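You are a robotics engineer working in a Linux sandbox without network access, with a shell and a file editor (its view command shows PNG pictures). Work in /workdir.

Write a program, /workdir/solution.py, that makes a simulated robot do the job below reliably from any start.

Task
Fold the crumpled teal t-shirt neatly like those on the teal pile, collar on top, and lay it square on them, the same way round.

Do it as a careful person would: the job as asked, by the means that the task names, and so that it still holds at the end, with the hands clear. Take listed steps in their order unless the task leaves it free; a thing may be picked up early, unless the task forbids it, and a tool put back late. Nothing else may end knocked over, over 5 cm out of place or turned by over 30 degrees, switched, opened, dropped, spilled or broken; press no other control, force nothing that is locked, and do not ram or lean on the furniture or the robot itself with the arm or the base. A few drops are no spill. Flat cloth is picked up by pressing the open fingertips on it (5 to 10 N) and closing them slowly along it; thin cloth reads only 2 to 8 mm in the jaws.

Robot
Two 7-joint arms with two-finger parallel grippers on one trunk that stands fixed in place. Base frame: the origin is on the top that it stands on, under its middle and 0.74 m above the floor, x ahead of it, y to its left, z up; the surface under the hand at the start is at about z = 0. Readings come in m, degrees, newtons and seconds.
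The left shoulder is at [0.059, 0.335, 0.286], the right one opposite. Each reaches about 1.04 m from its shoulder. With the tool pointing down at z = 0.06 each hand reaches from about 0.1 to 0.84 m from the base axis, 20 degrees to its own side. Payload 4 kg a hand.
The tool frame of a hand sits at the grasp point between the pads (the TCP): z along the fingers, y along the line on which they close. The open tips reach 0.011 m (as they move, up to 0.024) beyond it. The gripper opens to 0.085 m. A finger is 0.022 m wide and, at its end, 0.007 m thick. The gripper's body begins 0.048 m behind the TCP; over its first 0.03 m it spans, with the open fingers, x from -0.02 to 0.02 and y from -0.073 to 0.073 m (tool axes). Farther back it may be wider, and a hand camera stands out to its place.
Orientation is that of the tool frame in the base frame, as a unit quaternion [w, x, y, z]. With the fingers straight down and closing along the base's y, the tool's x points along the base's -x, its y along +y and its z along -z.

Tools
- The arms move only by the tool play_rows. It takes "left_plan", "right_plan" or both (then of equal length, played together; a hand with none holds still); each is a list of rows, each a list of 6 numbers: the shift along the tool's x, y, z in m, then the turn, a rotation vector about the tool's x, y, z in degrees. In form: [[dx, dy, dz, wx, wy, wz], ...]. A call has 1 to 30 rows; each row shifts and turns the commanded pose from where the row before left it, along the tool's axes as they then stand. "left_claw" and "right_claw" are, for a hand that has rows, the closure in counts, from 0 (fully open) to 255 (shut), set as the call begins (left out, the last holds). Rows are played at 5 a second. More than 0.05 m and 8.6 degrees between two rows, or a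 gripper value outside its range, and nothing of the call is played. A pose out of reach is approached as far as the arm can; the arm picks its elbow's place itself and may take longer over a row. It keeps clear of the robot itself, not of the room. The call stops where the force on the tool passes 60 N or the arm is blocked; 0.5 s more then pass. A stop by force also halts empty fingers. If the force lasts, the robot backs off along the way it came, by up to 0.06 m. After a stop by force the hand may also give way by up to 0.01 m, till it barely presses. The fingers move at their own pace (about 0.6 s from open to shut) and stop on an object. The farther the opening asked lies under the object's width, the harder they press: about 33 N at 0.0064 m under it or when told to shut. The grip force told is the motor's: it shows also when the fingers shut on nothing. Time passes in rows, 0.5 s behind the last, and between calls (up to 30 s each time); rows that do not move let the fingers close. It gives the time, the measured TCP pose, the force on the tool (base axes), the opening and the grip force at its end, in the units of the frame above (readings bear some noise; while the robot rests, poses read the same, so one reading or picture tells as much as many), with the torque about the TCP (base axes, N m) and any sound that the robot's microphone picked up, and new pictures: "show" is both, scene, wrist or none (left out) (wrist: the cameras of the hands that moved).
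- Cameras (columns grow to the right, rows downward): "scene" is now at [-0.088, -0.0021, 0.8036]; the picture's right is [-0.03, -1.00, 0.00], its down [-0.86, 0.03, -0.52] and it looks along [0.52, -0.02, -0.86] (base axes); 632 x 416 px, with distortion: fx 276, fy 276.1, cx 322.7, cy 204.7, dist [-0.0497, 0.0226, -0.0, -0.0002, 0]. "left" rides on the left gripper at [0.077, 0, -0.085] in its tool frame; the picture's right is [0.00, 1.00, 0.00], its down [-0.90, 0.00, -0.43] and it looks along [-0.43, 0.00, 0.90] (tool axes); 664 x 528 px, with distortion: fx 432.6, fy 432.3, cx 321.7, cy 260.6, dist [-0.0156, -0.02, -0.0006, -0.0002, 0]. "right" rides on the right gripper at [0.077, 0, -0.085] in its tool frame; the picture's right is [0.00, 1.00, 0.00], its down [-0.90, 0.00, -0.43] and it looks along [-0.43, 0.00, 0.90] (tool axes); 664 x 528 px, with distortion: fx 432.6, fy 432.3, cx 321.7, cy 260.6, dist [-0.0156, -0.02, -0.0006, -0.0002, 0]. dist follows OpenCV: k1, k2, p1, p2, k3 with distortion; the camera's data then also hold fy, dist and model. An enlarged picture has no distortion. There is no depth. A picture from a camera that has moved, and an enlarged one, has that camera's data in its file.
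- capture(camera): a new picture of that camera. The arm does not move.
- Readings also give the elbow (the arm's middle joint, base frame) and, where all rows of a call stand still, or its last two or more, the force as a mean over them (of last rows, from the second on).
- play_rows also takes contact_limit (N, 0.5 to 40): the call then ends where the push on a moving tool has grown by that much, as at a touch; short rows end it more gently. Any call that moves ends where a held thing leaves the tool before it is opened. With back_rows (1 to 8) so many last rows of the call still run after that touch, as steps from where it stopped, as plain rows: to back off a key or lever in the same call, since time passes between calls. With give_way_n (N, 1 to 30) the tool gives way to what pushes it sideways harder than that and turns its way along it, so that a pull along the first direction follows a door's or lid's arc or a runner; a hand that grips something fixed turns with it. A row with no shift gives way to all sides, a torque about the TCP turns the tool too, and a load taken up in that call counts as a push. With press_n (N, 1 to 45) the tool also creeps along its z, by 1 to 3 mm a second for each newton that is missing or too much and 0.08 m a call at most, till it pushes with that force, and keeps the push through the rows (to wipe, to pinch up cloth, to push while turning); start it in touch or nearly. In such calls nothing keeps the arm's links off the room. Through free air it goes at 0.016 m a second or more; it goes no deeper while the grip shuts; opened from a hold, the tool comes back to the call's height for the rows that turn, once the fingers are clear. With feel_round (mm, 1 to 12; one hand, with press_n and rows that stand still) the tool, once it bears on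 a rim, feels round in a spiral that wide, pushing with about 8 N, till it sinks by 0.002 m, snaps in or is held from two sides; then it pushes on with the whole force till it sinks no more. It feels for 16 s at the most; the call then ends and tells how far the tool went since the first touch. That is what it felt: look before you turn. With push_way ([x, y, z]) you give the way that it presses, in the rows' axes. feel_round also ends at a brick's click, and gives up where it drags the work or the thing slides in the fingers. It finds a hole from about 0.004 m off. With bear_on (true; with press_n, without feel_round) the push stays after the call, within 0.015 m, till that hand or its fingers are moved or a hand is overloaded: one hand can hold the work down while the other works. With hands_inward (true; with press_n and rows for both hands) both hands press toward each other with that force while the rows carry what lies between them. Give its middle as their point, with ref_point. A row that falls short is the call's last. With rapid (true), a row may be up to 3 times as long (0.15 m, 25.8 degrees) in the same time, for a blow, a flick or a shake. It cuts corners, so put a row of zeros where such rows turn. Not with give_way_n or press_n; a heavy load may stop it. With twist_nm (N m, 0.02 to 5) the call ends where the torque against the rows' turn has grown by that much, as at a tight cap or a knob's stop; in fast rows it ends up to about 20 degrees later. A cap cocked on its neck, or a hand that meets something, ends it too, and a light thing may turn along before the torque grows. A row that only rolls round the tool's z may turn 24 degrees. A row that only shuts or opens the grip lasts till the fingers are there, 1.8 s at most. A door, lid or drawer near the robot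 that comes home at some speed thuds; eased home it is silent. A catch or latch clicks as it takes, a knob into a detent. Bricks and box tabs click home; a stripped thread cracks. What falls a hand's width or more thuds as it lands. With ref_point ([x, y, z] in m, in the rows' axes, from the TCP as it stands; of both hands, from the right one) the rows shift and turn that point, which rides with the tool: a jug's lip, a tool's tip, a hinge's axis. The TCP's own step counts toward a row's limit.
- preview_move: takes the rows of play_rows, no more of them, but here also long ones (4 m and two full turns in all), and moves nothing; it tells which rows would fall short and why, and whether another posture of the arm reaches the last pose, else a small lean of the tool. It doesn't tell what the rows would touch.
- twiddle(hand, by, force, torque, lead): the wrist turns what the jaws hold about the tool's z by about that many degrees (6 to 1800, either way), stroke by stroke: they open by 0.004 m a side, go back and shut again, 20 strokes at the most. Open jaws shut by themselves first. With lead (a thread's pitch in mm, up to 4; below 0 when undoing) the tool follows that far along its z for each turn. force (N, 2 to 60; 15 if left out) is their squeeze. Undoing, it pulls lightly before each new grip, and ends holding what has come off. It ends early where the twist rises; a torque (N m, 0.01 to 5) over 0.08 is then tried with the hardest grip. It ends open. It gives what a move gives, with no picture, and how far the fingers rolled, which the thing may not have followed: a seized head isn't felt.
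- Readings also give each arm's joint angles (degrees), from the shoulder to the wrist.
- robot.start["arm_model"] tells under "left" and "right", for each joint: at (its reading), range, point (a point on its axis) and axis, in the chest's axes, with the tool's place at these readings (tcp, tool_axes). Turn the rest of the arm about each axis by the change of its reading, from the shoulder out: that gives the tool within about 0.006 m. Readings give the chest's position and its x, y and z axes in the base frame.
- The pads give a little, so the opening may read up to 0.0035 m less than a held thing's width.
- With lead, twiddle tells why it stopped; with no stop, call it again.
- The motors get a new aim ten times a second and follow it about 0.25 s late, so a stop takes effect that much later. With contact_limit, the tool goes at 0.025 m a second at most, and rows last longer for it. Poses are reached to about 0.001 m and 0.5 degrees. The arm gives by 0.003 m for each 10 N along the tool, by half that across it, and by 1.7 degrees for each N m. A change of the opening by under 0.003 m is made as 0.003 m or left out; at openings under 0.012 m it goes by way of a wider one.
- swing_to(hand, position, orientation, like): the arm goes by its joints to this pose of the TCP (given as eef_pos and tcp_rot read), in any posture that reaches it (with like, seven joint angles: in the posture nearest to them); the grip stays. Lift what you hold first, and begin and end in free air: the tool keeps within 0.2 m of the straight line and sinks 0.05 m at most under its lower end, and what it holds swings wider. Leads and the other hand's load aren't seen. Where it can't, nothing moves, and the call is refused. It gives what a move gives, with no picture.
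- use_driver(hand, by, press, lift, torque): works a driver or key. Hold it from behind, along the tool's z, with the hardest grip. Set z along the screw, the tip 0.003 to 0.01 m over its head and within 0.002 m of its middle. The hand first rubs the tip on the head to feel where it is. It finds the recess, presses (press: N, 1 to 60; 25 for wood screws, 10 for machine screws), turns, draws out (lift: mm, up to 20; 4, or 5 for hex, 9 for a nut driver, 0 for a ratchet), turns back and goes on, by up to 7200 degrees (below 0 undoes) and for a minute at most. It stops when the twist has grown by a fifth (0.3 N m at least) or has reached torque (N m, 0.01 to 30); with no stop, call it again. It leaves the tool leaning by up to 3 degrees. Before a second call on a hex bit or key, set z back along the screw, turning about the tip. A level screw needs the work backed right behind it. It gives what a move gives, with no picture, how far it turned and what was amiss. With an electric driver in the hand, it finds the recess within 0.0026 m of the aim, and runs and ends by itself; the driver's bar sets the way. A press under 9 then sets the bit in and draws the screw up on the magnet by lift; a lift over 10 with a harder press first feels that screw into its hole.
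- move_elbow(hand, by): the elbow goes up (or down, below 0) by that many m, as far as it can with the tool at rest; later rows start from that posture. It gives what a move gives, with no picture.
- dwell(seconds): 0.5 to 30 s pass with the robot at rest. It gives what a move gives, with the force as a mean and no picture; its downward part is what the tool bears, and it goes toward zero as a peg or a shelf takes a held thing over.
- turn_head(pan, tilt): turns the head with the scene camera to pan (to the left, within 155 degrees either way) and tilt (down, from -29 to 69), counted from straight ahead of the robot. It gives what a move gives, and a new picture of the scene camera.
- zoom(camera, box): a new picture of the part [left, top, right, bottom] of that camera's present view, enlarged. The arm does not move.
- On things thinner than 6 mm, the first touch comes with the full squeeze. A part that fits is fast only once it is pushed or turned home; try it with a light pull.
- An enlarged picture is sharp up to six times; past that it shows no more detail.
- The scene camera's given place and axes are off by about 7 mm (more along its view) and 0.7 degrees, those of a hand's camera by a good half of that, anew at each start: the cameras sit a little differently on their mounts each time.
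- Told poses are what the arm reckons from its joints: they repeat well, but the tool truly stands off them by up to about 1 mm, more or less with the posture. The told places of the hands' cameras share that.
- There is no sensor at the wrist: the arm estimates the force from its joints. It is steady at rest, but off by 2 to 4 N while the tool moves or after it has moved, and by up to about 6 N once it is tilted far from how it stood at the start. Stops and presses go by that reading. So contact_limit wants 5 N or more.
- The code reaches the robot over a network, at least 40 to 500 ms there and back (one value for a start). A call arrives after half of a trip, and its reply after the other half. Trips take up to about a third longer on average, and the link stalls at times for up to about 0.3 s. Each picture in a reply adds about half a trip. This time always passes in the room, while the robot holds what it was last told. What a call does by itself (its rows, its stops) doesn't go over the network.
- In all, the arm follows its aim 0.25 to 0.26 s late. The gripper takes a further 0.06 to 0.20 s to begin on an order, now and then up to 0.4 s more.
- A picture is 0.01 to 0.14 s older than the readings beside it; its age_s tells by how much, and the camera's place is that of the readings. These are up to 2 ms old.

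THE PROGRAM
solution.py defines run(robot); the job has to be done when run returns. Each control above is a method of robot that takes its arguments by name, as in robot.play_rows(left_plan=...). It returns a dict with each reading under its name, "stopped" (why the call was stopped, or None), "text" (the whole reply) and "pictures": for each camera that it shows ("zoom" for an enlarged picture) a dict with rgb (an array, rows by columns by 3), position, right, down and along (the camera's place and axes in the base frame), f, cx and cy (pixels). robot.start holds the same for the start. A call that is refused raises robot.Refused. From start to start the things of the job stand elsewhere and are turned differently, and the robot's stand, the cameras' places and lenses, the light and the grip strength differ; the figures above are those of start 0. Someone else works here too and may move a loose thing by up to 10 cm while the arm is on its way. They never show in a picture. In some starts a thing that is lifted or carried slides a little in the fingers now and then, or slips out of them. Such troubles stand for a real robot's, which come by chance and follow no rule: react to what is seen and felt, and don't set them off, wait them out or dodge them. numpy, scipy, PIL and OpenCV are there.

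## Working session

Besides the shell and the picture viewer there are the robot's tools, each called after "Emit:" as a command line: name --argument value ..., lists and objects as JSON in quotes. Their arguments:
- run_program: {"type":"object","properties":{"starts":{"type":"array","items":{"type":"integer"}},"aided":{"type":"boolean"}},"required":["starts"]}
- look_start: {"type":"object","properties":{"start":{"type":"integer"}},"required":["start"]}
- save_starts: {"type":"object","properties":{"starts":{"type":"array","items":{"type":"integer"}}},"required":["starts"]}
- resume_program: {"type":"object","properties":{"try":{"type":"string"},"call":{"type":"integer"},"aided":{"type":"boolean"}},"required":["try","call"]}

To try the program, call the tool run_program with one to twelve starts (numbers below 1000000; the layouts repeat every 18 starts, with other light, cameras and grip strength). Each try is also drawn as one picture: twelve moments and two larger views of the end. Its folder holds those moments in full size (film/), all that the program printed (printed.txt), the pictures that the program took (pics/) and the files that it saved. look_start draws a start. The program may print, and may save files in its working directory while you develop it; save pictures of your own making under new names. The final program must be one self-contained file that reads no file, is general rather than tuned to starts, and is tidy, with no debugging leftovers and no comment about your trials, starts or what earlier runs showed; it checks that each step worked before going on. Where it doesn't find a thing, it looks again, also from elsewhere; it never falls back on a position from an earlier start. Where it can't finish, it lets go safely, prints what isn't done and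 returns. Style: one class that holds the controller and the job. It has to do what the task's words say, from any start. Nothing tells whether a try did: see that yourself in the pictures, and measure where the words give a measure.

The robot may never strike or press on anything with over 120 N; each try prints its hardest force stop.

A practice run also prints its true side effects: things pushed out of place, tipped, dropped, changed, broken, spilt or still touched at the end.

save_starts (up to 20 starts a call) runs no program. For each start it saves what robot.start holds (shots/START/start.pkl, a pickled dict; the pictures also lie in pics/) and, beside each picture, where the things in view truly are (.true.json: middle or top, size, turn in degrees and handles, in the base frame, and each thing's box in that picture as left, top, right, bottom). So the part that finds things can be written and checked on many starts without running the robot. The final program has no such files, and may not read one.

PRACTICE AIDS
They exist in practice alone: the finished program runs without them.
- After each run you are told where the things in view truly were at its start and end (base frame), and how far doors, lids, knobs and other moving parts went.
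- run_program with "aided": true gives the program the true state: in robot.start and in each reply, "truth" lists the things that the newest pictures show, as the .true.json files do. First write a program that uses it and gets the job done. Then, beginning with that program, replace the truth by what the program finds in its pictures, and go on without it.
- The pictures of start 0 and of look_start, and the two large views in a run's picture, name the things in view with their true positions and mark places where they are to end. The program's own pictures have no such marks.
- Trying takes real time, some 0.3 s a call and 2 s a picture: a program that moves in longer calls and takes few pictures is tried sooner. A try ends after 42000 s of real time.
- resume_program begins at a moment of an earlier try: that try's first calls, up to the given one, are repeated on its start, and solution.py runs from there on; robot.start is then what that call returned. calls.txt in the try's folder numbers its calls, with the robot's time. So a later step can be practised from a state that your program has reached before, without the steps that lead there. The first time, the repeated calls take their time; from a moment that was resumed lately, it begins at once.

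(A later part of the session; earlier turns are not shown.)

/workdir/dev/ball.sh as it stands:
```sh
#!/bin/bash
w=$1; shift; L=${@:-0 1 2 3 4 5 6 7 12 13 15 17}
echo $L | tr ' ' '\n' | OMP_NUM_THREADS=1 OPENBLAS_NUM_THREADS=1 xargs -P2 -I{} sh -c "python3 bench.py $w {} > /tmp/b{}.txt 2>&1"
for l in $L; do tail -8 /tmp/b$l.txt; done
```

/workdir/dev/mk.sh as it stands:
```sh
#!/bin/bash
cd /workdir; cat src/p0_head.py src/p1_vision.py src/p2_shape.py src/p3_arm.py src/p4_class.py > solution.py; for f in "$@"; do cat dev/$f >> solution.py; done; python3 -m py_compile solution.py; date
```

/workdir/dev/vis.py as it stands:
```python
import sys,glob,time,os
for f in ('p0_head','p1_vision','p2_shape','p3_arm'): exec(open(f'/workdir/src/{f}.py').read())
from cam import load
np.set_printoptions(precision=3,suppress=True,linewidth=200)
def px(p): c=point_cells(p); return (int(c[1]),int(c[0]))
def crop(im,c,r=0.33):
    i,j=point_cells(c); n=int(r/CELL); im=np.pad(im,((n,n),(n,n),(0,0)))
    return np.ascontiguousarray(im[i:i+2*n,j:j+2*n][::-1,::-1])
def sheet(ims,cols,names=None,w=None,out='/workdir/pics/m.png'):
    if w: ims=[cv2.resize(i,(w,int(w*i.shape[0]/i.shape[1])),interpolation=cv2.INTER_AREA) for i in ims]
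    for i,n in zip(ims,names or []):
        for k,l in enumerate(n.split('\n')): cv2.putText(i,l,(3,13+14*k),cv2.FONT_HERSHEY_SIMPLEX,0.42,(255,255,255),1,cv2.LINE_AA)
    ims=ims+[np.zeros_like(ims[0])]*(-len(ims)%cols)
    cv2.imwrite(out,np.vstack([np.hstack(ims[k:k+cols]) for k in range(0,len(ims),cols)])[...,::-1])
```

```bash
cd /workdir/src; sed -n 431,850p p4_class.py
```

```text
        return all(self.approach(fold_choices(tracks, origin, angle), FOLDING, leasts) for tracks in (shrug, pull))

    def ranked_places(self, footprint, moves, angles=range(-180, 180, 15)):
        """The best origin at each angle for a footprint that must lie free and moves that must be easy, best first."""
        grid = np.stack(np.meshgrid(np.arange(0, 0.66, 0.0125), np.arange(-0.66, 0.66, 0.0125)), -1).reshape(-1, 2)
        places, footprint = [], np.vstack([footprint, (footprint + footprint.mean(0)) / 2, footprint.mean(0)])
        for angle in angles:
            crowding = (np.maximum(1 - sample(self.room, spot(footprint, grid[:, None], angle)) / 0.03, 0) ** 2).sum(1)
            keep = np.argsort(crowding)[:800]
            cost = crowding[keep] + (distance(spot(footprint.mean(0), grid[keep], angle), [0.33, 0]) / 0.3) ** 2
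            for tracks in moves:
                poses = placed(tracks, 0, angle)[:, None] + np.c_[grid[keep], np.zeros((len(keep), 4))][:, None]
                cost = cost + np.min([sum(awkwardness(hand, track, self.space).mean(-1) for hand, track in way.items())
                                      for way in either_way(poses)], 0)
            places.append(SimpleNamespace(origin=grid[keep[cost.argmin()]], angle=angle, cost=cost.min()))
        return sorted(places, key=lambda place: place.cost)

    # ------------------------------------------------------------ spreading the shirt

    def spread(self, shirt, hem=None):
        """Takes the shirt by the best hold that it offers: its hem, a cuff, or else any tip."""
        hems, cuffs = hems_of(shirt.edge) if hem is None else [hem], cuffs_of(shirt.edge)
        promising = self.lays < 6 and self.setbacks < 2 and shirt.area > 0.055
        self.lays += 1
        if promising and hems and shirt.area > 0.07:
            self.spread_by_hem(shirt, hems[0])
        elif promising and cuffs:
            self.spread_by_cuff(shirt, *cuffs[0])
        elif promising and self.lays < 3 and (hem := slanted_hem_of(shirt.edge)) is not None:
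            self.spread_by_hem(shirt, hem)
        else:
            self.lays = 0
            self.draw_out(shirt)

    def draw_out(self, shirt):
        """Takes the cloth by a tip, draws it out in a line and spreads it between that tip and the far one."""
        tips = tips_of(shirt)[:3]
        choices, places = [], []
        for (rank, tip), (hand, other) in itertools.product(enumerate(tips), (HANDS, HANDS[::-1])):
            start = np.r_[tip.point + 0.018 * tip.inward, 0, bearing(tip.inward), 0, 0]
            lays = [placed(lay_track(LINE_DEPTH, 0), place.origin, place.angle) for place in self.places['line']]
            costs = [place.cost + awkwardness(hand, lay, self.space).mean()
                     + awkwardness(other, lay[1] * [1, 1, 0, 1, 1, 1], self.space)
                     + 8 * max(0, SIDE[hand] * heading(place.angle)[1] + 0.5)
                     for place, lay in zip(self.places['line'], lays)]
            for k in np.argsort(costs)[:2]:
                lays[k][:, 3], lays[k][-1, 2] = start[3], 0.025
                rise = [start + share * (lays[k][0] - start) + [0, 0, 0.06, 0, 0, 0] for share in (0.2, 0.6)]
                choices.append(({hand: np.vstack([start, rise, lays[k]])}, costs[k] + 30 * ((rank - max(self.draws - 1, 0)) % len(tips))))
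                places.append(self.places['line'][k])
        self.draws += 1
        plan = self.approach(choices, [GRABBING] + [DANGLING] * 8)
        self.pinch(plan, 0.045, shirt)
        (hand, track), = plan.tracks.items()
        self.carry({hand: track[1:]})
        self.expected = spot([0.22, 0], places[plan.choice].origin, places[plan.choice].angle)
        self.take_far_tip(hand, HANDS[hand == 'left'])
        self.hang(SPREAD_DEPTH, stretch=True)
        self.lay('spread')

    def take_far_tip(self, hand, other):
        """Gives the other hand a thin tip at the far end of the cloth that trails from the one."""
        refused = []
        for last in (False, False, True):
            line = self.find_shirt()
            farthest = distance(line.edge, self.pose[hand][:2]).max()
            tips, choices = [], []
            for tip in corners(line.edge, 0.02, 35):
                short = farthest - distance(tip.point, self.pose[hand][:2])
                if short < 0.08:
                    tried = sum(distance(tip.point, point) < 0.04 for point in refused)
                    grip = np.r_[tip.point + 0.013 * tip.inward, 0, bearing(tip.inward) + 90, 0, 0]
                    choices.append(({other: grip[None]}, short / 0.02 - tip.turn / 8 + 20 * tried))
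                    tips.append(tip.point)
            if not tips:
                raise RuntimeError('the cloth shows no far tip')
            plan = self.approach(choices, [GRABBING])
            self.pinch(plan, 0.034, line)
            if last or self.reply[f'{other}_opening'] < 0.0055:
                return
            refused.append(tips[plan.choice])
            self.set_jaws([other], 0.034)
            self.holding.discard(other)
            self.move({other: [self.pose[other] + [0, 0, 0.1, 0, 0, 0]]})
            self.park()

    def spread_by_cuff(self, shirt, cuff, sleeve):
        """Spreads the shirt between an open cuff and the end that lies farthest from it, which lays the hem bare."""
        far = shirt.edge[distance(shirt.edge, cuff).argmax()]
        near = shirt.edge[distance(shirt.edge, far) < 0.035]
        inward = unit(near.mean(0) - far + 0.01 * unit(shirt.centre - far))
        grips = [(cuff + 0.014 * sleeve, bearing(sleeve)), (far + 0.018 * inward, bearing(inward))]
        self.pinch(self.approach(self.lift_choices(grips), [GRABBING] + [CARRYING] * 3), 0.038, shirt)
        self.hang(SPREAD_DEPTH, stretch=True)
        self.lay('spread')

    def spread_by_hem(self, shirt, hem):
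        """Holds the shirt up by these corners of its hem and lays it out flat on its front."""
        opening, inset = self.V['hem']
        across = unit(hem[1] - hem[0])
        grips = [(corner + inset * left_of(across) + 0.014 * sign * across, bearing(across) + 90)
                 for corner, sign in zip(hem, (1, -1))]
        lifts, whole, give = self.lift_choices(grips), [], [PINCHING] + [CARRYING] * 3

        def left_hands_side(poses):
            return np.sign((poses['right'][:2] - poses['left'][:2]) @ across)

        for lift, cost in lifts:
            side = left_hands_side({hand: track[0] for hand, track in lift.items()})
            hanging = {hand: np.r_[track[-1, :2], HEM_DEPTH + 0.05, track[-1, 3:]] for hand, track in lift.items()}
            for way in self.lay_ways(hanging, 'flat', -side if shirt.printed > 0.0002 else side, side)[:10]:
                whole.append(({hand: np.vstack([lift[hand], way.tracks[hand]]) for hand in HANDS}, cost + way.cost))
        self.pinch(self.approach(whole, give + LAYING, tries=24) or self.approach(lifts, give), opening, shirt)
        side = left_hands_side(self.pose)
        self.hang(HEM_DEPTH, stretch=False)
        self.place = self.lay('flat', side)
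        self.collar_angle, self.sleeves, self.tucks = self.place.angle, 'curled', 0

    def lift_choices(self, grips):
        """Choices of tracks from two (point, closing angle) grips to where the hands hold the cloth side by side."""
        choices = []
        for way in either_way([np.r_[point, 0, closing + 90, 0, 0] for point, closing in grips]):
            line = way['left'][:2] - way['right'][:2]
            tracks = swing_tracks(way, side_by_side(self.hub, np.linalg.norm(line)), [0, 0.18, 0.3, 0.35])
            choices.append((tracks, (wrapped(bearing(line) - 90) / 90) ** 2))
        return choices

    def span(self):
        return distance(self.pose['left'][:2], self.pose['right'][:2])

    def hang(self, depth, stretch):
        """Holds the cloth up between the hands, over the middle of the free table."""
        high = depth + 0.05
        heights = [0.1, 0.2, (0.2 + high) / 2 + 0.03, high, high]
        choices = [(swing_tracks(self.pose, side_by_side(self.hub + [ahead, 0], min(self.span(), 0.4)), heights), 40 * ahead)
                   for ahead in (0, 0.04, 0.08)]
        found = plans(choices, [CARRYING] * 5, self.pose, self.space, least=-0.012)
        self.carry(self.first_clear(found, 'the hands cannot lift the cloth from there').tracks)
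        if stretch:
            apart = {hand: [self.pose[hand] + [0, SIDE[hand] * (0.5 - self.span()) / 2, 0, 0, 0, 0]] for hand in HANDS}
            self.move(apart, 0.01, contact_limit=5)
            self.check_hold()

    def front_faces_robot(self):
        """Whether the scene camera sees the print on the cloth that hangs between the hands."""
        middle = (self.pose['left'][:3] + self.pose['right'][:3]) / 2
        chest = [middle + [0, y, z] for y, z in itertools.product((-0.14, 0.14), (0.04 - middle[2], -0.03))]
        picture = self.zoom(chest)
        image, decoy = picture['rgb'].copy(), project(picture, at_height(ring(self.pile.mark, 0.05), self.pile.top))
        cv2.fillConvexPoly(image, cv2.convexHull(decoy.astype(np.int32)), (0, 0, 0))
        return shows_print(image)

    def lay_ways(self, hanging, kind, front_down, taken):
        """Ways to lay cloth from these poses at a place of this kind, the likeliest first.

        front_down is the side of a place (1 left, -1 right) that the left hand is on when the front comes to lie below,
        and taken the side on which it took the hem: a hem that is turned over curls up unless it is wiped flat.
        """
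        depth, lean, slack = (HEM_DEPTH, 25, -0.005) if kind == 'flat' else (SPREAD_DEPTH, 0, 0.012)
        span, ways = distance(hanging['left'][:2], hanging['right'][:2]) - slack, []
        for place, side in itertools.product(self.places[kind], (1, -1)):
            lays, wipe = {}, side == -taken and self.V['wipe']
            for hand in HANDS:
                offset = side * SIDE[hand] * span / 2
                track = wiped(lay_track(depth, offset, 0, 0.005)) if wipe else withdrawn(lay_track(depth, offset, lean))
                lays[hand] = placed(track, place.origin, place.angle)
            heights = np.linspace(hanging['left'][2], depth + 0.04, 4)
            swing = swing_tracks(hanging, {hand: lays[hand][0] for hand in HANDS}, heights)
            for hand in HANDS:
                lays[hand][:, 3] = swing[hand][-1, 3]
            ways.append(SimpleNamespace(tracks={hand: np.vstack([swing[hand][1:-1], lays[hand]]) for hand in HANDS},
                                        cost=place.cost + (100 if kind == 'flat' else 12) * (side != front_down),
                                        place=place, turn=wrapped(place.angle - 90 + 90 * side),
                                        middle=spot([depth / 2, 0], place.origin, place.angle), opening=0.022 if wipe else 0.035))
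        return sorted(ways, key=lambda way: way.cost + (way.turn / 65) ** 4)

    def lay(self, kind, taken=0):
        """Lays the hanging cloth, front down if it can be done, at a place of this kind, and returns the place."""
        ways = self.lay_ways(self.pose, kind, 1 if self.front_faces_robot() else -1, taken)[:18]
        found = plans([(way.tracks, way.cost) for way in ways], LAYING, self.pose, self.space)
        plan = self.first_clear(found, 'there is no place to lay the cloth')
        way = ways[plan.choice]
        self.expected = way.middle
        self.set_down(plan.tracks, way.opening)
        return way.place

    # ------------------------------------------------------------ folding

    def is_smooth(self, frame):
        """Whether a spread shirt shows its full length and width, its collar and both its shoulders."""
        neck, misfit = neck_in(frame)
        drop = frame.length - profile(frame, (1, 0), neck + np.array([-1, 1]) * self.width / 2).min()
        if self.lays > 3:
            return frame.length > 0.385 and frame.width > 0.285 and misfit < 0.007 and drop < 0.05 and abs(neck) < 0.035
        return frame.length > 0.39 and frame.width > 0.295 and misfit < 0.0055 and drop < 0.04 and abs(neck) < 0.025

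    def fold_on(self, frame):
        """Takes the next step in folding the shirt; False if it lies as no step of the folding should leave it."""
        pile, long = self.pile, frame.length > 0.375
        reach = {side: np.median(flank(frame, side)[1]) for side in (1, -1)}
        if frame.shape.printed > 0.0002:
            return False
        if long and frame.width > 0.28:
            return self.begin_folding(frame)
        if long and frame.width > pile.width + 0.035:
            self.fold_side(frame, -1, self.width - reach[1])
            return True
        if not abs(reach[1] + reach[-1] - self.width - (0.003 if long else 0.009)) < SIZE_TOLERANCE:
            return False
        side = max((1, -1), key=lambda side: flank(frame, side)[1].max() - reach[side])
        if flank(frame, side)[1].max() - reach[side] > STICKING_OUT and self.tucks < 3:
            self.tuck_in(frame, side, reach[side])
        elif long:
            self.fold_hem(frame)
        elif abs(frame.length - pile.length) < SIZE_TOLERANCE:
            self.put_on_pile(frame)
        else:
            return False
        return True

    def begin_folding(self, frame):
        """Straightens the sleeves of a flat shirt, or folds its first side; False if it has to be laid anew."""
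        if self.sleeves == 'shrugged':
            self.pull_sleeves(frame)
            return True
        if not self.is_smooth(frame):
            return False
        sides = {side: side_grips(frame, side) for side in (1, -1)}
        if self.folding_cost(frame.origin, frame.angle, (0, frame.length), sides) == UNREACHABLE:
            self.place.cost += 20
            return False
        curled = self.sleeves == 'curled' and min(grips[1][1] for grips in sides.values()) < SLEEVE_TIP[1] - 0.015
        if self.V['uncurl'] and curled and self.can_uncurl(frame.origin, frame.angle, frame.length):
            self.shrug(frame)
        else:
            self.fold_side(frame, 1, neck_in(frame)[0] + self.width / 2)
        return True

    def fold(self, frame, tracks, opening, layers, wipe=False):
        plan = self.approach(fold_choices(tracks, frame.origin, frame.angle), FOLDING)
        self.pinch(plan, opening, frame.shape, layers)
        self.set_down({hand: track[1:] for hand, track in plan.tracks.items()}, 0.022 if wipe else 0.03, 0.03)

    def shrug(self, frame):
        """Lifts the shoulders and lays them inward, so that the sleeves unroll and trail behind them."""
        offsets = neck_in(frame)[0] + np.array([1, -1]) * SHOULDER_END[1]
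        self.fold(frame, shrug_tracks(zip(profile(frame, (1, 0), offsets), offsets)), 0.034, 2)
        self.sleeves = 'shrugged'

    def pull_sleeves(self, frame):
        """Draws the sleeves out by their tips till the shoulders lie flat again."""
        tips = [outermost(frame, (0.5, side)) for side in (1, -1)]
        self.fold(frame, pull_tracks(tips, frame.length, neck_in(frame)[0]), 0.034, 2)
        self.sleeves = 'out'

    def side_tracks(self, points, side, line):
        """Tracks, in the shirt's frame, that fold these (along, out) points of a side in over the line that far out."""
        (hem, sleeve), (opening, inset) = points, self.V['side']

        def track(along, out, inset, lean, low):
            end = 2 * line - out + inset + 0.85 * opening - 0.003
            return fold_track((along, side * (out - inset)), (along, side * end), 90, lean, 0.7, low)

        first = wiped(track(*hem, inset, 0, 0.008)) if self.V['wipe'] else withdrawn(track(*hem, inset, 30, 0.008))
        return np.array([first, withdrawn(track(*sleeve, 0.013, 30, 0.008))])

    def fold_side(self, frame, side, line):
        """Folds a side in by its hem and its sleeve."""
        self.fold(frame, self.side_tracks(side_grips(frame, side), side, line), self.V['side'][0], 2, self.V['wipe'])

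    def tuck_in(self, frame, side, line):
        """Turns in the tip that sticks out farthest beyond a folded side."""
        self.tucks += 1
        along, out = flank(frame, side)
        at, tip = along[out > out.max() - 0.003].mean(), out.max()
        start, end = max(tip - 0.008, line + 0.012), 2 * line - tip - 0.025
        self.fold(frame, [withdrawn(fold_track((at, side * start), (at, side * end), 0, 20, 1.0, 0.017))], 0.04, 2)

    def hem_tracks(self, ends, line):
        """Tracks, in the shirt's frame, that fold the hem, which ends here on the left and right, up over a line."""
        opening, inset = self.V['up']
        tracks = []
        for end, across in zip(ends, np.array([1, -1]) * (self.width / 2 - 0.025)):
            way = (end + inset, across), (2 * line - end - inset - 0.85 * opening + 0.006, across)
            tracks.append(wiped(fold_track(*way, 0, 0, 0.75, 0.018)) if self.V['wipe'] else withdrawn(fold_track(*way, 0, 20, 0.75, 0.013)))
        return np.array(tracks)

    def fold_hem(self, frame):
        """Folds the hem up to the shoulders."""
        offsets = np.array([[1], [-1]]) * (self.width / 2 - 0.025) + [-0.006, 0, 0.006]
        ends = -np.median(profile(frame, (-1, 0), offsets), 1)
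        self.fold(frame, self.hem_tracks(ends, frame.length - self.pile.length - 0.003), self.V['up'][0], 4, self.V['wipe'])

    # ------------------------------------------------------------ piling

    def pile_choices(self, origin, angle, length):
        """Choices of tracks that hang the folded shirt from the ends of its fold and draw it over the pile, collar up."""
        _, inset, lean = self.V['carry']
        pile, depth = self.pile, length - inset - 0.015
        high, end = depth + pile.top + 0.06, (pile.length + length) / 2 - depth - 0.004
        up = [(inset, 0), (0.045, 0.06), (0.12, 0.16), (0.16, high)]
        choices = []
        for side, bulge, beyond in itertools.product((1, -1), (0, 0.12), (0.035, 0.012)):
            if side * heading(pile.angle)[0] > 0.5:
                continue
            start = end + depth + beyond
            down = [(start, high, 0), (start, depth + pile.top, 0.2), (start - 0.06, depth + pile.top - 0.025, 0.3),
                    (end + depth / 2 - 0.02, depth / 2 + pile.top + 0.015, 0.7), (end + 0.02, pile.top + 0.045, 1),
                    (end, pile.top + 0.014, 1)]
            lift, put = {}, {}
            for hand in HANDS:
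                out = side * SIDE[hand] * (self.width / 2 - 0.02)
                track = withdrawn([[along, -out, z, 0, share * lean, 0] for along, z, share in down])
                put[hand] = reaching_across(hand, placed(track, pile.origin, pile.angle))
                inward = np.clip(0.5 * put[hand][-3, 4:] @ left_of(heading(pile.angle)), -20, 20)
                lift[hand] = placed([[along, out, z, 90, 0, -inward] for along, z in up], origin, angle)
            ends = [{hand: part[hand][k] for hand in HANDS} for part, k in ((lift, -1), (put, 0))]
            tracks = swing_tracks(*ends, [high] * 5)
            for hand, swing in tracks.items():
                swing[:, 0] += bulge * np.array([0, 0.7, 1, 0.9, 0])
                put[hand][:, 3] = swing[-1, 3]
                tracks[hand] = np.vstack([lift[hand], reaching_across(hand, swing[1:-1]), put[hand]])
            choices.append((tracks, 5 * bulge + 150 * (0.035 - beyond)))
        return choices

    def put_on_pile(self, packet):
        if not self.measure_pile(self.pile.centre):
            self.park()
            self.find_pile([self.capture('scene')])
        self.park()
        plan = self.approach(self.pile_choices(packet.origin, packet.angle, packet.length), PILING)
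        self.pinch(plan, self.V['carry'][0], packet.shape, 8)
        self.collar_angle = None
        self.carry({hand: track[1:4] for hand, track in plan.tracks.items()}, 0.035)
        self.carry({hand: track[4:8] for hand, track in plan.tracks.items()})
        self.on_pile = True
        self.set_down({hand: track[8:] for hand, track in plan.tracks.items()}, 0.045, 0.025)

    def check_pile(self):
        """Whether the shirt lies square on the pile, print up; one that lies there askew is taken off again."""
        pile = self.pile
        picture = self.look_down(pile.centre)
        self.park()
        shapes = [shape for shape in self.shapes_in(picture, pile.top + 0.012) if distance(shape.centre, pile.centre) < 0.2]
        beside = self.shapes_in(self.zoom_round(self.hub, 0.7), 0.004, 0.015, beside_pile=True)
        if beside or not shapes:
            self.on_pile = False
            return False
        top = min(shapes, key=lambda shape: distance(shape.centre, pile.centre))
        beyond = (abs(spot(top.edge - pile.centre, 0, -pile.angle)) - [pile.length / 2, pile.width / 2]).max()
        if beyond < 0.023 and top.printed > 0.0003 and distance(top.marks.mean(0), pile.mark) < 0.028:
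            return True
        self.take_off_pile(top)
        return False

    def take_off_pile(self, top):
        choices = [({hand: np.array([[*top.centre, z, self.pile.angle + turn, 0, 0] for z in (self.pile.top, 0.2, 0.4)])}, 0)
                   for hand, turn in itertools.product(HANDS, (0, 90))]
        plan = self.approach(choices, [GRABBING] + [DANGLING] * 2)
        self.pinch(plan, 0.05, None, 8, self.pile.top + 0.004)
        self.carry({hand: track[1:] for hand, track in plan.tracks.items()})
        self.on_pile = False
        self.let_go()

    # ------------------------------------------------------------ the job

    def advance(self):
        """Looks how things lie and takes the step that is due; True once the job is done."""
        if self.places is None:
            self.survey()
        if self.on_pile:
            return self.check_pile()
        if self.pile_has_moved():
            self.find_pile([self.capture('scene')])
        shirt, hem = self.find_shirt(), None
        if self.collar_angle is not None and self.setbacks < 3:
            frame = squared_up(shirt, self.collar_angle)
            if abs(frame.width - self.pile.width) < 0.04:
                frame = self.seen_from_above(frame)
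            self.collar_angle = frame.angle
            if self.fold_on(frame):
                return False
            if frame.length > 0.36 and frame.width > 0.27:
                hem = spot([outermost(frame, (-1, side)) for side in (1, -1)], frame.origin, frame.angle)
        self.collar_angle = None
        self.spread(shirt, hem)
        return False

    def work(self):
        troubles = (RuntimeError, ValueError, IndexError, self.robot.Refused)
        for _ in range(STEP_LIMIT):
            try:
                if self.advance():
                    print('The shirt lies folded on the pile.')
                    return
                self.setbacks = 0
            except troubles as trouble:
                print(f'Starting this step again: {trouble}')
                self.setbacks += 1
                with contextlib.suppress(*troubles):
                    self.let_go()
            if self.reply['t'] > TIME_LIMIT and not self.on_pile:
                break
        if self.on_pile:
            print('Not done: the shirt is on the pile, but was not seen to lie square on it.')
        else:
            print('Not done: the shirt is not folded and not on the pile.')


def run(robot):
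    ShirtFolder(robot).work()
```

```bash
cd /workdir/dev; ./mk.sh devwrap.py e10.py; tail -12 /workdir/solution.py; nohup ./ball.sh ABCF > /tmp/ball.out 2>&1 &
sleep 2; echo started
```

```text
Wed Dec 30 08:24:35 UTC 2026
    return r
ShirtFolder.folding_cost=fc
def run(robot):
    R=Spy(robot); R.max_t=440; R.max_wall=7200; s=ShirtFolder(R); k=start_no()//18
    s.V=dict(s.V)
    if k%3: s.V.update(hem=(0.028,0.008),side=(0.028,0.007),up=(0.032,0.008))
    if k%3==2: s.V['wipe']=False
    def once(top): log('   END False',R.truth); s.story.append('REJECT'); raise SystemExit
    s.take_off_pile=once
    log(s.V)
    try: s.work()
    finally: builtins.print(' '.join(getattr(s,'story',[])),R.t)
started
```

Emit:
run_program --starts '[432,435,439,442,451,456,458,462,470,473,482,484]' --aided true

```text
start 432: the program ran to its end; ended at 341 s after 131 calls; force stops 0; side effects: none; picture: runs/010_start432/film.png
truly, at the start (base frame, m): teal t-shirt middle [0.361, 0.02, 0.026], its own corners (two of the hem, then the upper outer ends) [[0.344, 0.029, 0.001], [0.37, -0.033, 0.001], [0.387, -0.071, 0.005], [0.305, 0.101, 0.001]], the middle of its top edge [0.346, -0.094, 0.001], 23% lying open; folded teal t-shirt middle [0.332, 0.443, 0.031], turned 91.0 degrees; folded teal t-shirt middle [0.334, 0.44, 0.01], turned 89.0 degrees
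truly, at the end (base frame, m): teal t-shirt middle [0.331, 0.444, 0.056], its own corners (two of the hem, then the upper outer ends) [[0.241, 0.394, 0.047], [0.257, 0.496, 0.061], [0.308, 0.503, 0.055], [0.308, 0.416, 0.05]], the middle of its top edge [0.22, 0.446, 0.042], 28% lying open; folded teal t-shirt middle [0.332, 0.443, 0.031], turned 91.0 degrees; folded teal t-shirt middle [0.334, 0.44, 0.01], turned 89.0 degrees
The shirt lies folded on the pile.
survey out tip cuff hem side side hem pile pile 339.9

start 435: the program ran to its end; ended at 375 s after 147 calls; force stops 0; side effects: none; picture: runs/010_start435/film.png
truly, at the start (base frame, m): teal t-shirt middle [0.266, -0.137, 0.026], its own corners (two of the hem, then the upper outer ends) [[0.247, -0.139, 0.001], [0.302, -0.177, 0.001], [0.337, -0.2, 0.005], [0.175, -0.099, 0.001]], the middle of its top edge [0.315, -0.242, 0.001], 24% lying open
truly, at the end (base frame, m): teal t-shirt middle [0.294, 0.288, 0.057], its own corners (two of the hem, then the upper outer ends) [[0.205, 0.266, 0.052], [0.237, 0.345, 0.056], [0.255, 0.347, 0.062], [0.233, 0.298, 0.047]], the middle of its top edge [0.174, 0.282, 0.043], 29% lying open; folded teal t-shirt middle [0.284, 0.29, 0.01], turned 89.0 degrees
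The shirt lies folded on the pile.
survey out tip hem hem hem side side hem pile pile 374.9

start 439: the program ran to its end; ended at 396 s after 145 calls; force stops 0; side effects: none; picture: runs/010_start439/film.png
truly, at the start (base frame, m): teal t-shirt middle [0.246, 0.003, 0.026], its own corners (two of the hem, then the upper outer ends) [[0.228, 0.009, 0.001], [0.264, -0.047, 0.001], [0.287, -0.083, 0.005], [0.177, 0.074, 0.001]], the middle of its top edge [0.251, -0.112, 0.001], 24% lying open; folded teal t-shirt middle [0.282, 0.393, 0.031], turned 91.0 degrees; folded teal t-shirt middle [0.284, 0.39, 0.01], turned 89.0 degrees
truly, at the end (base frame, m): teal t-shirt middle [0.289, 0.392, 0.055], its own corners (two of the hem, then the upper outer ends) [[0.207, 0.346, 0.05], [0.192, 0.467, 0.045], [0.242, 0.447, 0.059], [0.278, 0.371, 0.052]], the middle of its top edge [0.177, 0.398, 0.043], 29% lying open; folded teal t-shirt middle [0.284, 0.39, 0.01], turned 89.0 degrees
Starting this step again: a hand has no cloth
The shirt lies folded on the pile.
survey out tip hem go cuff hem side side hem pile pile 394.7

start 442: the program ran to its end; ended at 382 s after 148 calls; force stops 0; side effects: none; picture: runs/010_start442/film.png
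truly, at the start (base frame, m): teal t-shirt middle [0.236, 0.018, 0.026], its own corners (two of the hem, then the upper outer ends) [[0.218, 0.025, 0.001], [0.253, -0.033, 0.001], [0.275, -0.068, 0.005], [0.168, 0.09, 0.001]], the middle of its top edge [0.238, -0.097, 0.001], 24% lying open; folded teal t-shirt middle [0.282, 0.393, 0.031], turned 91.0 degrees; folded teal t-shirt middle [0.284, 0.39, 0.01], turned 89.0 degrees
truly, at the end (base frame, m): teal t-shirt middle [0.291, 0.396, 0.054], its own corners (two of the hem, then the upper outer ends) [[0.187, 0.331, 0.049], [0.186, 0.446, 0.051], [0.257, 0.459, 0.06], [0.257, 0.356, 0.049]], the middle of its top edge [0.182, 0.4, 0.045], 27% lying open; folded teal t-shirt middle [0.282, 0.393, 0.031], turned 91.0 degrees; folded teal t-shirt middle [0.284, 0.39, 0.01], turned 89.0 degrees
The shirt lies folded on the pile.
survey out tip cuff hem hem side side hem pile pile 381.3

start 451: the program ran to its end; ended at 317 s after 135 calls; force stops 0; side effects: none; picture: runs/010_start451/film.png
truly, at the start (base frame, m): teal t-shirt middle [0.345, -0.022, 0.026], its own corners (two of the hem, then the upper outer ends) [[0.328, -0.013, 0.001], [0.358, -0.073, 0.001], [0.377, -0.111, 0.005], [0.284, 0.056, 0.001]], the middle of its top edge [0.338, -0.136, 0.001], 24% lying open; folded teal t-shirt middle [0.332, 0.343, 0.031], turned 91.0 degrees; folded teal t-shirt middle [0.334, 0.34, 0.01], turned 89.0 degrees
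truly, at the end (base frame, m): teal t-shirt middle [0.339, 0.344, 0.056], its own corners (two of the hem, then the upper outer ends) [[0.257, 0.269, 0.046], [0.265, 0.392, 0.057], [0.298, 0.416, 0.058], [0.321, 0.32, 0.053]], the middle of its top edge [0.221, 0.341, 0.043], 29% lying open; folded teal t-shirt middle [0.332, 0.343, 0.031], turned 91.0 degrees; folded teal t-shirt middle [0.334, 0.34, 0.01], turned 89.0 degrees
The shirt lies folded on the pile.
survey out tip cuff hem side side hem pile pile 317.1

start 456: the program ran to its end; ended at 306 s after 133 calls; force stops 0; side effects: none; picture: runs/010_start456/film.png
truly, at the start (base frame, m): teal t-shirt middle [0.295, 0.105, 0.026], its own corners (two of the hem, then the upper outer ends) [[0.276, 0.109, 0.001], [0.318, 0.057, 0.001], [0.345, 0.024, 0.005], [0.219, 0.168, 0.001]], the middle of its top edge [0.311, -0.009, 0.001], 24% lying open; folded teal t-shirt middle [0.282, 0.543, 0.031], turned 91.0 degrees; folded teal t-shirt middle [0.284, 0.54, 0.01], turned 89.0 degrees
truly, at the end (base frame, m): teal t-shirt middle [0.297, 0.544, 0.057], its own corners (two of the hem, then the upper outer ends) [[0.216, 0.523, 0.056], [0.201, 0.602, 0.052], [0.289, 0.609, 0.051], [0.265, 0.527, 0.057]], the middle of its top edge [0.185, 0.536, 0.043], 26% lying open; folded teal t-shirt middle [0.282, 0.543, 0.031], turned 91.0 degrees; folded teal t-shirt middle [0.284, 0.54, 0.01], turned 89.0 degrees
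The shirt lies folded on the pile.
survey out tip cuff hem side side hem pile pile 305.8

start 458: the program ran to its end; ended at 336 s after 136 calls; force stops 0; side effects: none; picture: runs/010_start458/film.png
truly, at the start (base frame, m): teal t-shirt middle [0.29, -0.053, 0.026], its own corners (two of the hem, then the upper outer ends) [[0.275, -0.041, 0.001], [0.288, -0.107, 0.001], [0.296, -0.148, 0.005], [0.252, 0.038, 0.001]], the middle of its top edge [0.251, -0.162, 0.001], 24% lying open; folded teal t-shirt middle [0.282, 0.393, 0.031], turned 91.0 degrees; folded teal t-shirt middle [0.284, 0.39, 0.01], turned 89.0 degrees
truly, at the end (base frame, m): teal t-shirt middle [0.287, 0.393, 0.055], its own corners (two of the hem, then the upper outer ends) [[0.198, 0.341, 0.046], [0.204, 0.506, 0.03], [0.243, 0.487, 0.056], [0.268, 0.371, 0.049]], the middle of its top edge [0.175, 0.376, 0.043], 30% lying open; folded teal t-shirt middle [0.284, 0.39, 0.01], turned 89.0 degrees
survey out tip cuff hem side side hem pile pile REJECT 335.1

start 462: the program ran to its end; ended at 296 s after 121 calls; force stops 0; side effects: none; picture: runs/010_start462/film.png
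truly, at the start (base frame, m): teal t-shirt middle [0.22, 0.022, 0.026], its own corners (two of the hem, then the upper outer ends) [[0.204, 0.032, 0.001], [0.226, -0.031, 0.001], [0.241, -0.07, 0.005], [0.169, 0.107, 0.001]], the middle of its top edge [0.199, -0.091, 0.001], 23% lying open; folded teal t-shirt middle [0.282, 0.443, 0.031], turned 91.0 degrees; folded teal t-shirt middle [0.284, 0.44, 0.01], turned 89.0 degrees
truly, at the end (base frame, m): teal t-shirt middle [0.293, 0.453, 0.055], its own corners (two of the hem, then the upper outer ends) [[0.2, 0.399, 0.05], [0.219, 0.508, 0.059], [0.256, 0.524, 0.056], [0.259, 0.47, 0.049]], the middle of its top edge [0.181, 0.449, 0.043], 29% lying open; folded teal t-shirt middle [0.282, 0.443, 0.031], turned 91.0 degrees; folded teal t-shirt middle [0.284, 0.44, 0.01], turned 89.0 degrees
The shirt lies folded on the pile.
survey out tip hem side side hem pile pile 295.5

start 470: the program ran to its end; ended at 416 s after 149 calls; force stops 0; side effects: child tee is still touched; picture: runs/010_start470/film.png
truly, at the start (base frame, m): teal t-shirt middle [0.241, 0.077, 0.026], its own corners (two of the hem, then the upper outer ends) [[0.222, 0.078, 0.001], [0.272, 0.034, 0.001], [0.304, 0.006, 0.005], [0.156, 0.126, 0.001]], the middle of its top edge [0.277, -0.032, 0.001], 24% lying open; folded teal t-shirt middle [0.232, 0.543, 0.031], turned 91.0 degrees; folded teal t-shirt middle [0.234, 0.54, 0.01], turned 89.0 degrees
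truly, at the end (base frame, m): teal t-shirt middle [0.311, 0.027, 0.247], its own corners (two of the hem, then the upper outer ends) [[0.323, 0.213, 0.077], [0.315, -0.077, 0.04], [0.308, -0.199, 0.369], [0.277, 0.224, 0.372]], the middle of its top edge [0.286, 0.004, 0.239], 21% lying open
Starting this step again: a hand has no cloth
GUARD 149 416.0
survey out tip cuff go hem hem hem hem hem out tip cuff 416.0

start 473: the program ran to its end; ended at 443 s after 173 calls; force stops 0; side effects: child tee is still touched; picture: runs/010_start473/film.png
truly, at the start (base frame, m): teal t-shirt middle [0.341, -0.166, 0.026], its own corners (two of the hem, then the upper outer ends) [[0.326, -0.154, 0.001], [0.342, -0.219, 0.001], [0.353, -0.26, 0.005], [0.298, -0.077, 0.001]], the middle of its top edge [0.309, -0.276, 0.001], 24% lying open; folded teal t-shirt middle [0.332, 0.243, 0.031], turned 91.0 degrees
truly, at the end (base frame, m): teal t-shirt middle [0.193, 0.239, 0.204], its own corners (two of the hem, then the upper outer ends) [[0.245, 0.155, 0.14], [0.209, 0.29, 0.114], [0.196, 0.285, 0.168], [0.21, 0.141, 0.157]], the middle of its top edge [0.175, 0.24, 0.077], 10% lying open; folded teal t-shirt middle [0.332, 0.243, 0.031], turned 91.0 degrees; folded teal t-shirt middle [0.334, 0.24, 0.01], turned 89.0 degrees
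Starting this step again: there is no place to lay the cloth
GUARD 173 442.8
survey out tip hem hem hem go out tip hem side side hem pile 442.8

start 482: the program ran to its end; ended at 351 s after 149 calls; force stops 0; side effects: none; picture: runs/010_start482/film.png
truly, at the start (base frame, m): teal t-shirt middle [0.296, -0.034, 0.026], its own corners (two of the hem, then the upper outer ends) [[0.278, -0.028, 0.001], [0.315, -0.084, 0.001], [0.338, -0.119, 0.005], [0.227, 0.036, 0.001]], the middle of its top edge [0.302, -0.149, 0.001], 24% lying open; folded teal t-shirt middle [0.282, 0.393, 0.031], turned 91.0 degrees; folded teal t-shirt middle [0.284, 0.39, 0.01], turned 89.0 degrees
truly, at the end (base frame, m): teal t-shirt middle [0.289, 0.381, 0.058], its own corners (two of the hem, then the upper outer ends) [[0.204, 0.346, 0.052], [0.24, 0.461, 0.052], [0.239, 0.391, 0.068], [0.219, 0.353, 0.055]], the middle of its top edge [0.175, 0.369, 0.043], 28% lying open; folded teal t-shirt middle [0.282, 0.393, 0.031], turned 91.0 degrees; folded teal t-shirt middle [0.284, 0.39, 0.01], turned 89.0 degrees
survey out tip cuff hem hem side side hem pile pile REJECT 350.9

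start 484: the program ran to its end; ended at 337 s after 131 calls; force stops 0; side effects: none; picture: runs/010_start484/film.png
truly, at the start (base frame, m): teal t-shirt middle [0.305, -0.042, 0.026], its own corners (two of the hem, then the upper outer ends) [[0.286, -0.037, 0.001], [0.327, -0.09, 0.001], [0.354, -0.123, 0.005], [0.23, 0.022, 0.001]], the middle of its top edge [0.32, -0.156, 0.001], 24% lying open; folded teal t-shirt middle [0.282, 0.393, 0.031], turned 91.0 degrees; folded teal t-shirt middle [0.284, 0.39, 0.01], turned 89.0 degrees
truly, at the end (base frame, m): teal t-shirt middle [0.288, 0.396, 0.054], its own corners (two of the hem, then the upper outer ends) [[0.21, 0.319, 0.047], [0.193, 0.457, 0.049], [0.244, 0.472, 0.053], [0.248, 0.368, 0.049]], the middle of its top edge [0.172, 0.406, 0.043], 31% lying open; folded teal t-shirt middle [0.282, 0.393, 0.031], turned 91.0 degrees; folded teal t-shirt middle [0.284, 0.39, 0.01], turned 89.0 degrees
The shirt lies folded on the pile.
survey out tip cuff hem side side hem pile pile 336.1
```

```bash
cat /tmp/ball.out | cut -c1-250; cd /workdir/dev; cat chk.py; cat tr.py; cat hl.py; cat looks.py; cat pk.py
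```

```text
== 0 (0s)
  places -90:6 -105:6 -75:7 105:7 75:7 90:7 -60:8 60:9 -15:9 0:10 -30:10 15:13
  fold/4 -90:4 -105:4 -75:4 105:4 75:4
  hem 165/0:-60(10) 165/1:105(7) -165/0:-60(10) -165/1:-105(7) -180/0:-60(10) -180/1:-105(7)
  relay -90/0:-105(8) -90/1:-105(8) -105/0:-105(7) -105/1:-105(8) -75/0:-60(10) -75/1:-105(8) 105/0:-105(8) 105/1:-105(8)
  cuff 165/1:1 165/-1:0 -165/1:0 -165/-1:1 -180/1:0 -180/-1:1 [58s]
== 1 (0s)
  places -105:7 -90:7 60:9 -15:9 -30:10 -75:11 -120:11 0:11 45:14
  fold/4 -105:4 -90:4 60:4 -15:4 -30:4
  hem 165/0:60(10) 165/1:-105(8) -180/0:60(10) -180/1:-105(8) 15/0:-105(8) 15/1:60(10)
  relay -105/0:-105(8) -105/1:-105(10) -90/0:-105(9) -90/1:-105(9) 60/0:-15(12) 60/1:-105(8) -15/0:60(10) -15/1:-105(8)
  cuff 165/1:1 165/-1:0 -180/1:1 -180/-1:0 15/1:2 15/-1:2 [57s]
== 2 (0s)
  places 90:20 -75:20 75:21 -90:21 -105:25 -60:28 60:28
  fold/4 90:4 -75:4 75:4 -90:4 -105:4
  hem -180/0:60(32) -180/1:90(22) -165/0:-60(32) -165/1:90(22) 165/0:-60(32) 165/1:90(22)
  relay 90/0:-105(28) 90/1:90(22) -75/0:-60(32) -75/1:90(21) 75/0:60(32) 75/1:90(22) -90/0:-105(28) -90/1:90(22)
  cuff -180/1:0 -180/-1:0 -165/1:0 -165/-1:1 165/1:1 165/-1:0 [69s]
== 3 (0s)
  places -90:14 -105:16 -30:20 60:21 -120:23 -45:25 0:26 45:28
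  fold/4 -90:4 -105:4 -30:4 60:4 -120:4
  hem 165/0:60(23) 165/1:-105(18) 15/0:-105(17) 15/1:-30(21) 0/0:-105(17) 0/1:-30(21)
  relay -90/0:-105(18) -90/1:-105(19) -105/0:-105(18) -105/1:-105(19) -30/0:-105(21) -30/1:-105(18) 60/0:-30(23) 60/1:-105(18)
  cuff 165/1:1 165/-1:0 15/1:1 15/-1:2 0/1:1 0/-1:0 [59s]
== 4 (0s)
  places 105:8 -180:8 90:8 75:10 -165:12 165:12 -120:13 120:14
  fold/4 105:4 -180:4 90:4 75:4 -165:4
  hem 165/0:60(84) 165/1:105(8) -165/0:60(84) -165/1:105(9) -180/0:60(84) -180/1:105(8)
  relay 105/0:105(9) 105/1:105(11) -180/0:105(9) -180/1:60(84) 90/0:105(10) 90/1:105(10) 75/0:105(11) 75/1:105(9)
  cuff 165/1:1 165/-1:0 -165/1:0 -165/-1:1 -180/1:0 -180/-1:0 [252s]
== 5 (0s)
  places -15:11 -105:14 -120:15 -45:15 0:16 -90:17 -135:20
  fold/4 -15:4 -105:4 -120:4 -45:4 0:4
  hem 15/0:-105(16) 15/1:-15(11) 0/0:-105(16) 0/1:-15(11) 30/0:-105(16) 30/1:-15(12)
  relay -15/0:-15(13) -15/1:-105(16) -105/0:-15(14) -105/1:-15(13) -120/0:-15(15) -120/1:-15(12) -45/0:-15(13) -45/1:-15(14)
  cuff 15/1:0 15/-1:0 0/1:1 0/-1:0 30/1:0 30/-1:1 [251s]
== 6 (0s)
  places 75:10 -75:11 -90:11 90:11 105:12 -105:14 60:14 15:22
  fold/4 75:4 -75:4 -90:4 90:4 105:4
  hem 15/0:105(13) 15/1:60(16) -15/0:105(13) -15/1:60(16) -165/0:60(16) -165/1:-90(13)
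  relay 75/0:60(17) 75/1:-90(13) -75/0:60(17) -75/1:90(13) -90/0:105(14) -90/1:90(13) 90/0:105(14) 90/1:-90(13)
  cuff 15/1:NONE 15/-1:3 -15/1:2 -15/-1:6 -165/1:0 -165/-1:1 [61s]
== 7 (0s)
  places -90:11 -75:11 -105:11 75:12 90:12 60:16 -30:20 -120:21 -60:23
  fold/4 -90:4 -75:4 -105:4 75:4 90:4
  hem 15/0:-105(13) 15/1:-30(21) 165/0:60(18) 165/1:-105(13) -180/0:-60(26) -180/1:-90(13)
  relay -90/0:-105(14) -90/1:90(14) -75/0:-105(17) -75/1:90(14) -105/0:-105(13) -105/1:-105(14) 75/0:-30(23) 75/1:-105(13)
  cuff 15/1:2 15/-1:NONE 165/1:1 165/-1:0 -180/1:0 -180/-1:0 [63s]
== 12 (0s)
  places -90:11 -75:11 -105:11 90:13 60:15 -60:15 -120:23
  fold/4 -90:4 -75:4 -105:4 90:4 60:4
  hem 15/0:-105(13) 15/1:60(16) -165/0:60(17) -165/1:-90(13) -15/0:-105(13) -15/1:60(16)
  relay -90/0:-105(14) -90/1:-105(13) -75/0:60(18) -75/1:-105(13) -105/0:-105(13) -105/1:-105(14) 90/0:-105(14) 90/1:-105(13)
  cuff 15/1:2 15/-1:2 -165/1:0 -165/-1:1 -15/1:4 -15/-1:1 [60s]
== 13 (0s)
  places -60:16 -45:18 -75:22
  fold/4 -60:4 -45:4 -75:4
  hem 135/0:-60(18) 135/1:-75(24) 120/0:-60(18) 120/1:-75(24) 30/0:-135(97) 30/1:-60(17)
  relay -60/0:-60(18) -60/1:-75(24) -45/0:-60(18) -45/1:-75(24) -75/0:-60(18) -75/1:-75(25)
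  cuff 135/1:1 135/-1:0 120/1:1 120/-1:0 30/1:1 30/-1:2 [46s]
== 15 (0s)
  places -15:27 -60:47 -75:48
  fold/4 -15:4 -60:4 -75:4
  hem 15/0:105(94) 15/1:-60(50) 0/0:105(94) 0/1:-60(50) 30/0:105(94) 30/1:-60(50)
  relay -15/0:-15(32) -15/1:105(94) -60/0:-60(50) -60/1:-60(52) -75/0:-60(51) -75/1:-60(51)
  cuff 15/1:0 15/-1:0 0/1:1 0/-1:0 30/1:0 30/-1:1 [42s]
== 17 (0s)
  places -105:5 -90:6 -75:6 -180:7 105:9 -165:10 165:10 90:10 75:11 120:15
  fold/4 -105:4 -90:4 -75:4 -180:4 105:4
  hem 165/0:75(16) 165/1:-105(6) -165/0:lift -165/1:-105(6) -180/0:75(16) -180/1:-105(6)
  relay -105/0:-105(7) -105/1:-105(7) -90/0:-105(7) -90/1:-105(7) -75/0:-105(8) -75/1:-105(7) -180/0:-105(6) -180/1:lift
  cuff 165/1:1 165/-1:0 -165/1:0 -165/-1:0 -180/1:1 -180/-1:0 [59s]
import sys,re,glob,pickle
from vis import *
run=sys.argv[1]; ims=[]; names=[]
for st in sys.argv[2:]:
    d=f'/workdir/runs/{run}_start{st}'; M=pickle.load(open(d+'/mounts.pkl','rb')); n={'left':0,'right':0}; step=''; pile=None
    F={h:sorted(glob.glob(d+f'/pics/*_{h}.png'),key=lambda f:int(f.split('/')[-1].split('_')[0])) for h in n}
    for h in n: F[h]=[f for f in F[h] if not f.split('/')[-1].startswith('000')]
    for ln in open(d+'/log.txt'):
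        if ln.startswith('== '): step=ln[3:].strip()
        if ln.startswith('   pile'): pile=eval(ln[8:ln.index('}')+1])
        m=re.match(r"\d+ capture {'camera': '(left|right)'",ln)
        if m:
            n[m[1]]+=1
            if step in('check_pile','put_on_pile'):
                p=remounted(load(F[m[1]][n[m[1]]-1]),M[m[1]]); z=pile['top']+(0.012 if step=='check_pile' else -0.008); im=top_view(p,z)
                P=min(cloth_patches(im),key=lambda q:distance(cell_points(np.argwhere(q).mean(0)),pile['centre'])); S=shape_of(P,im)
                e=spot(S.edge-pile['centre'],0,-pile['angle'])
                print(st,step,'ext',e.min(0).round(3),e.max(0).round(3),'beyond',(abs(e)-[pile['length']/2,pile['width']/2]).max().round(3),'printed',round(S.printed,5),'mark',(S.marks.mean(0)-pile['mark']).round(3))
                ims.append(cv2.resize(crop(im,np.array(pile['centre']),.17),(380,380),interpolation=cv2.INTER_CUBIC)); names.append(f'{st} {step}')
sheet(ims,4,names)
"""tr.py run starts: truth in the strip's frame from the flat state on"""
import sys,re
from vis import *
for st in sys.argv[2:]:
    L=open(f'/workdir/runs/{sys.argv[1]}_start{st}/log.txt').read().split('\n'); rows=[]; step=''
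    for i,ln in enumerate(L):
        if ln.startswith('== '): step=ln[3:]
        if 'LOOK' in ln and 'own_corners' in ln and L[i+1].startswith('   FRAME'):
            T=eval(ln[ln.index('{'):]); m=re.search(r'o=\[(.*?)\] a=(\S+) L=(\S+) W=(\S+)',L[i+1]); rows.append((step,T,np.array(m[1].split(),float),float(m[2]),m[3],m[4]))
    k=max(i for i,r in enumerate(rows) if r[0].startswith('fold_side -1')) if any(r[0].startswith('fold_side -1') for r in rows) else None
    if k is None: continue
    o,a=rows[k][2:4]; print('==',st,a)
    for r in rows[k-2:k+2]:
        T=r[1]; f=lambda p:(1000*spot(np.array(p)[...,:2]-o,0,-a)).round().astype(int).tolist()
        print(f'  {r[0][:12]:12} o={f(r[2])} da={r[3]-a:.1f} L={r[4]} W={r[5]} hem={f(T["own_corners"][:2])} tips={f(T["own_corners"][2:])} neck={f(T["neck"])} top={T["top_z"]}')
"""hl.py runs: table of hem lays"""
import sys,re,glob
from vis import *
H=re.compile(r'([lr]): \[(.*?)\] \[(.*?)\] F\[.*?\] o=(\S+)')
for run in sys.argv[1:]:
  for d in sorted(glob.glob(f'/workdir/runs/{run}_start*')):
    L=open(d+'/log.txt').read().split('\n'); prev=None; cur=None
    for i,ln in enumerate(L):
        if ln.startswith('== '): cur=[] if 'spread_by_hem' in ln else None
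        h={m[0]:(np.array(m[1].split(),float),np.array(m[2].split(),float),float(m[3])) for m in H.findall(ln)}
        if cur is not None and len(h)==2 and max(v[2] for v in h.values())<0.012: cur.append(h)
        m=re.search(r'LOOK (\d+) at=(\[.*?\]).*print=(\S+)',ln)
        if m:
            c=np.array(eval(m[2]))
            if cur and L[i+1].startswith('   FRAME'):
                sd=lambda h,c:np.sign((h['l'][0][:2]-h['r'][0][:2])@left_of(c-(h['l'][0][:2]+h['r'][0][:2])/2))
                f=re.search(r'a=(\S+) L=(\S+) W=(\S+) neck=(\S+) res=(\S+)',L[i+1]); a=heading(float(f[1])); e=cur[-1]
                print(d[-12:].replace('_start',':')[-7:],m[1].rjust(3),'FLIP' if sd(cur[0],prev)!=sd(e,c) else 'same',f'span {distance(cur[0]["l"][0],cur[0]["r"][0]):.3f}->{distance(e["l"][0],e["r"][0]):.3f}','o',[e[k][2] for k in 'lr'],'lean',[round(e[k][1][1:]@a) for k in 'lr'],f[0],'front up' if float(m[3])>0 else '')
            prev=c; cur=None
"""looks.py run start[,start..] [size] [from] : top views of every LOOK, a row per start"""
import sys,re,glob,pickle,cv2,numpy as np
from vis import *
from cam import load
run=sys.argv[1]; size=int(sys.argv[3]) if len(sys.argv)>3 else 170; first=sys.argv[4] if len(sys.argv)>4 else None; half=float(sys.argv[5]) if len(sys.argv)>5 else .33
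rows=[]
for st in sys.argv[2].split(','):
    d=f'/workdir/runs/{run}_start{st}'; M=pickle.load(open(d+'/mounts.pkl','rb')); row=[]; step='start'; on=first in(None,'-')
    L=open(d+'/log.txt').read().split('\n')[:600]
    Z=sorted(glob.glob(d+'/pics/*_zoom.png'),key=lambda f:int(f.split('/')[-1].split('_')[0])); nz=0
    for i,ln in enumerate(L):
        nz+=bool(re.match(r'\d+ zoom',ln))
        if ln.startswith('== '): step=ln[3:].replace('spread_by_','').replace('take_','')
        if ln.startswith('TROUBLE'): step+='!'
        m=re.match(r'\s+LOOK (\d+)',ln)
        if m:
            if first and (first in step or (first=='hem' and 'let_go' in step)): on=True
            if not on: continue
            f=Z[nz-1]; p=remounted(load(f),M['scene']); im=top_view(p,0.004)
            P=cloth_patches(im); c=re.search(r"at=(\[.*?\])",ln)
            c=np.array(eval(c[1])) if c else np.array([.33,0])
            P=min(P,key=lambda q:distance(cell_points(np.argwhere(q).mean(0)),c)); c=np.argwhere(P); c=(c.min(0)+c.max(0))//2; h=int(half/CELL)
            im=np.pad(im,((h,h),(h,h),(0,0)))[c[0]:c[0]+2*h,c[1]:c[1]+2*h][::-1,::-1]
            im=cv2.resize(im,(size,size),interpolation=cv2.INTER_AREA if size<2*h else cv2.INTER_CUBIC); cv2.putText(im,f'{st}:{m[1]} {step}',(2,11),0,.38,(255,255,255),1); row.append(im)
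    rows.append(row)
n=min(max(map(len,rows)),1700//size); out=[]
for r in rows:
    for k in range(0,len(r),n): q=r[k:k+n]; out.append(np.hstack(q+[np.zeros((size,size,3),np.uint8)]*(n-len(q))))
cv2.imwrite('/workdir/pics/m.png',np.vstack(out)[...,::-1])
"""pk.py run size half cols start:look ... : top views of the given LOOKs"""
import sys,re,glob,pickle
from vis import *
def look(run,st,n,z=0.004):
    d=glob.glob(f'/workdir/runs/{run}_start{st}')[0]; M=pickle.load(open(d+'/mounts.pkl','rb'))
    Z=sorted(glob.glob(d+'/pics/*_zoom.png'),key=lambda f:int(f.split('/')[-1].split('_')[0])); nz=0
    for ln in open(d+'/log.txt'):
        nz+=bool(re.match(r'\d+ zoom',ln))
        if re.match(rf'\s+LOOK {n} ',ln): break
    im=top_view(remounted(load(Z[nz-1]),M['scene']),z); c=re.search(r"at=(\[.*?\])",ln); c=np.array(eval(c[1])) if c else np.array([.33,0])
    return im,min(cloth_patches(im),key=lambda q:distance(cell_points(np.argwhere(q).mean(0)),c)),ln
if __name__=='__main__':
    run,size,half,cols=sys.argv[1],int(sys.argv[2]),float(sys.argv[3]),int(sys.argv[4]); ims=[]
    for a in sys.argv[5:]:
        im,P,ln=look(run,*a.split(':')); c=np.argwhere(P); ims.append(cv2.resize(crop(im,cell_points((c.min(0)+c.max(0))/2),half),(size,size),interpolation=cv2.INTER_CUBIC))
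    sheet(ims,cols,sys.argv[5:])
```

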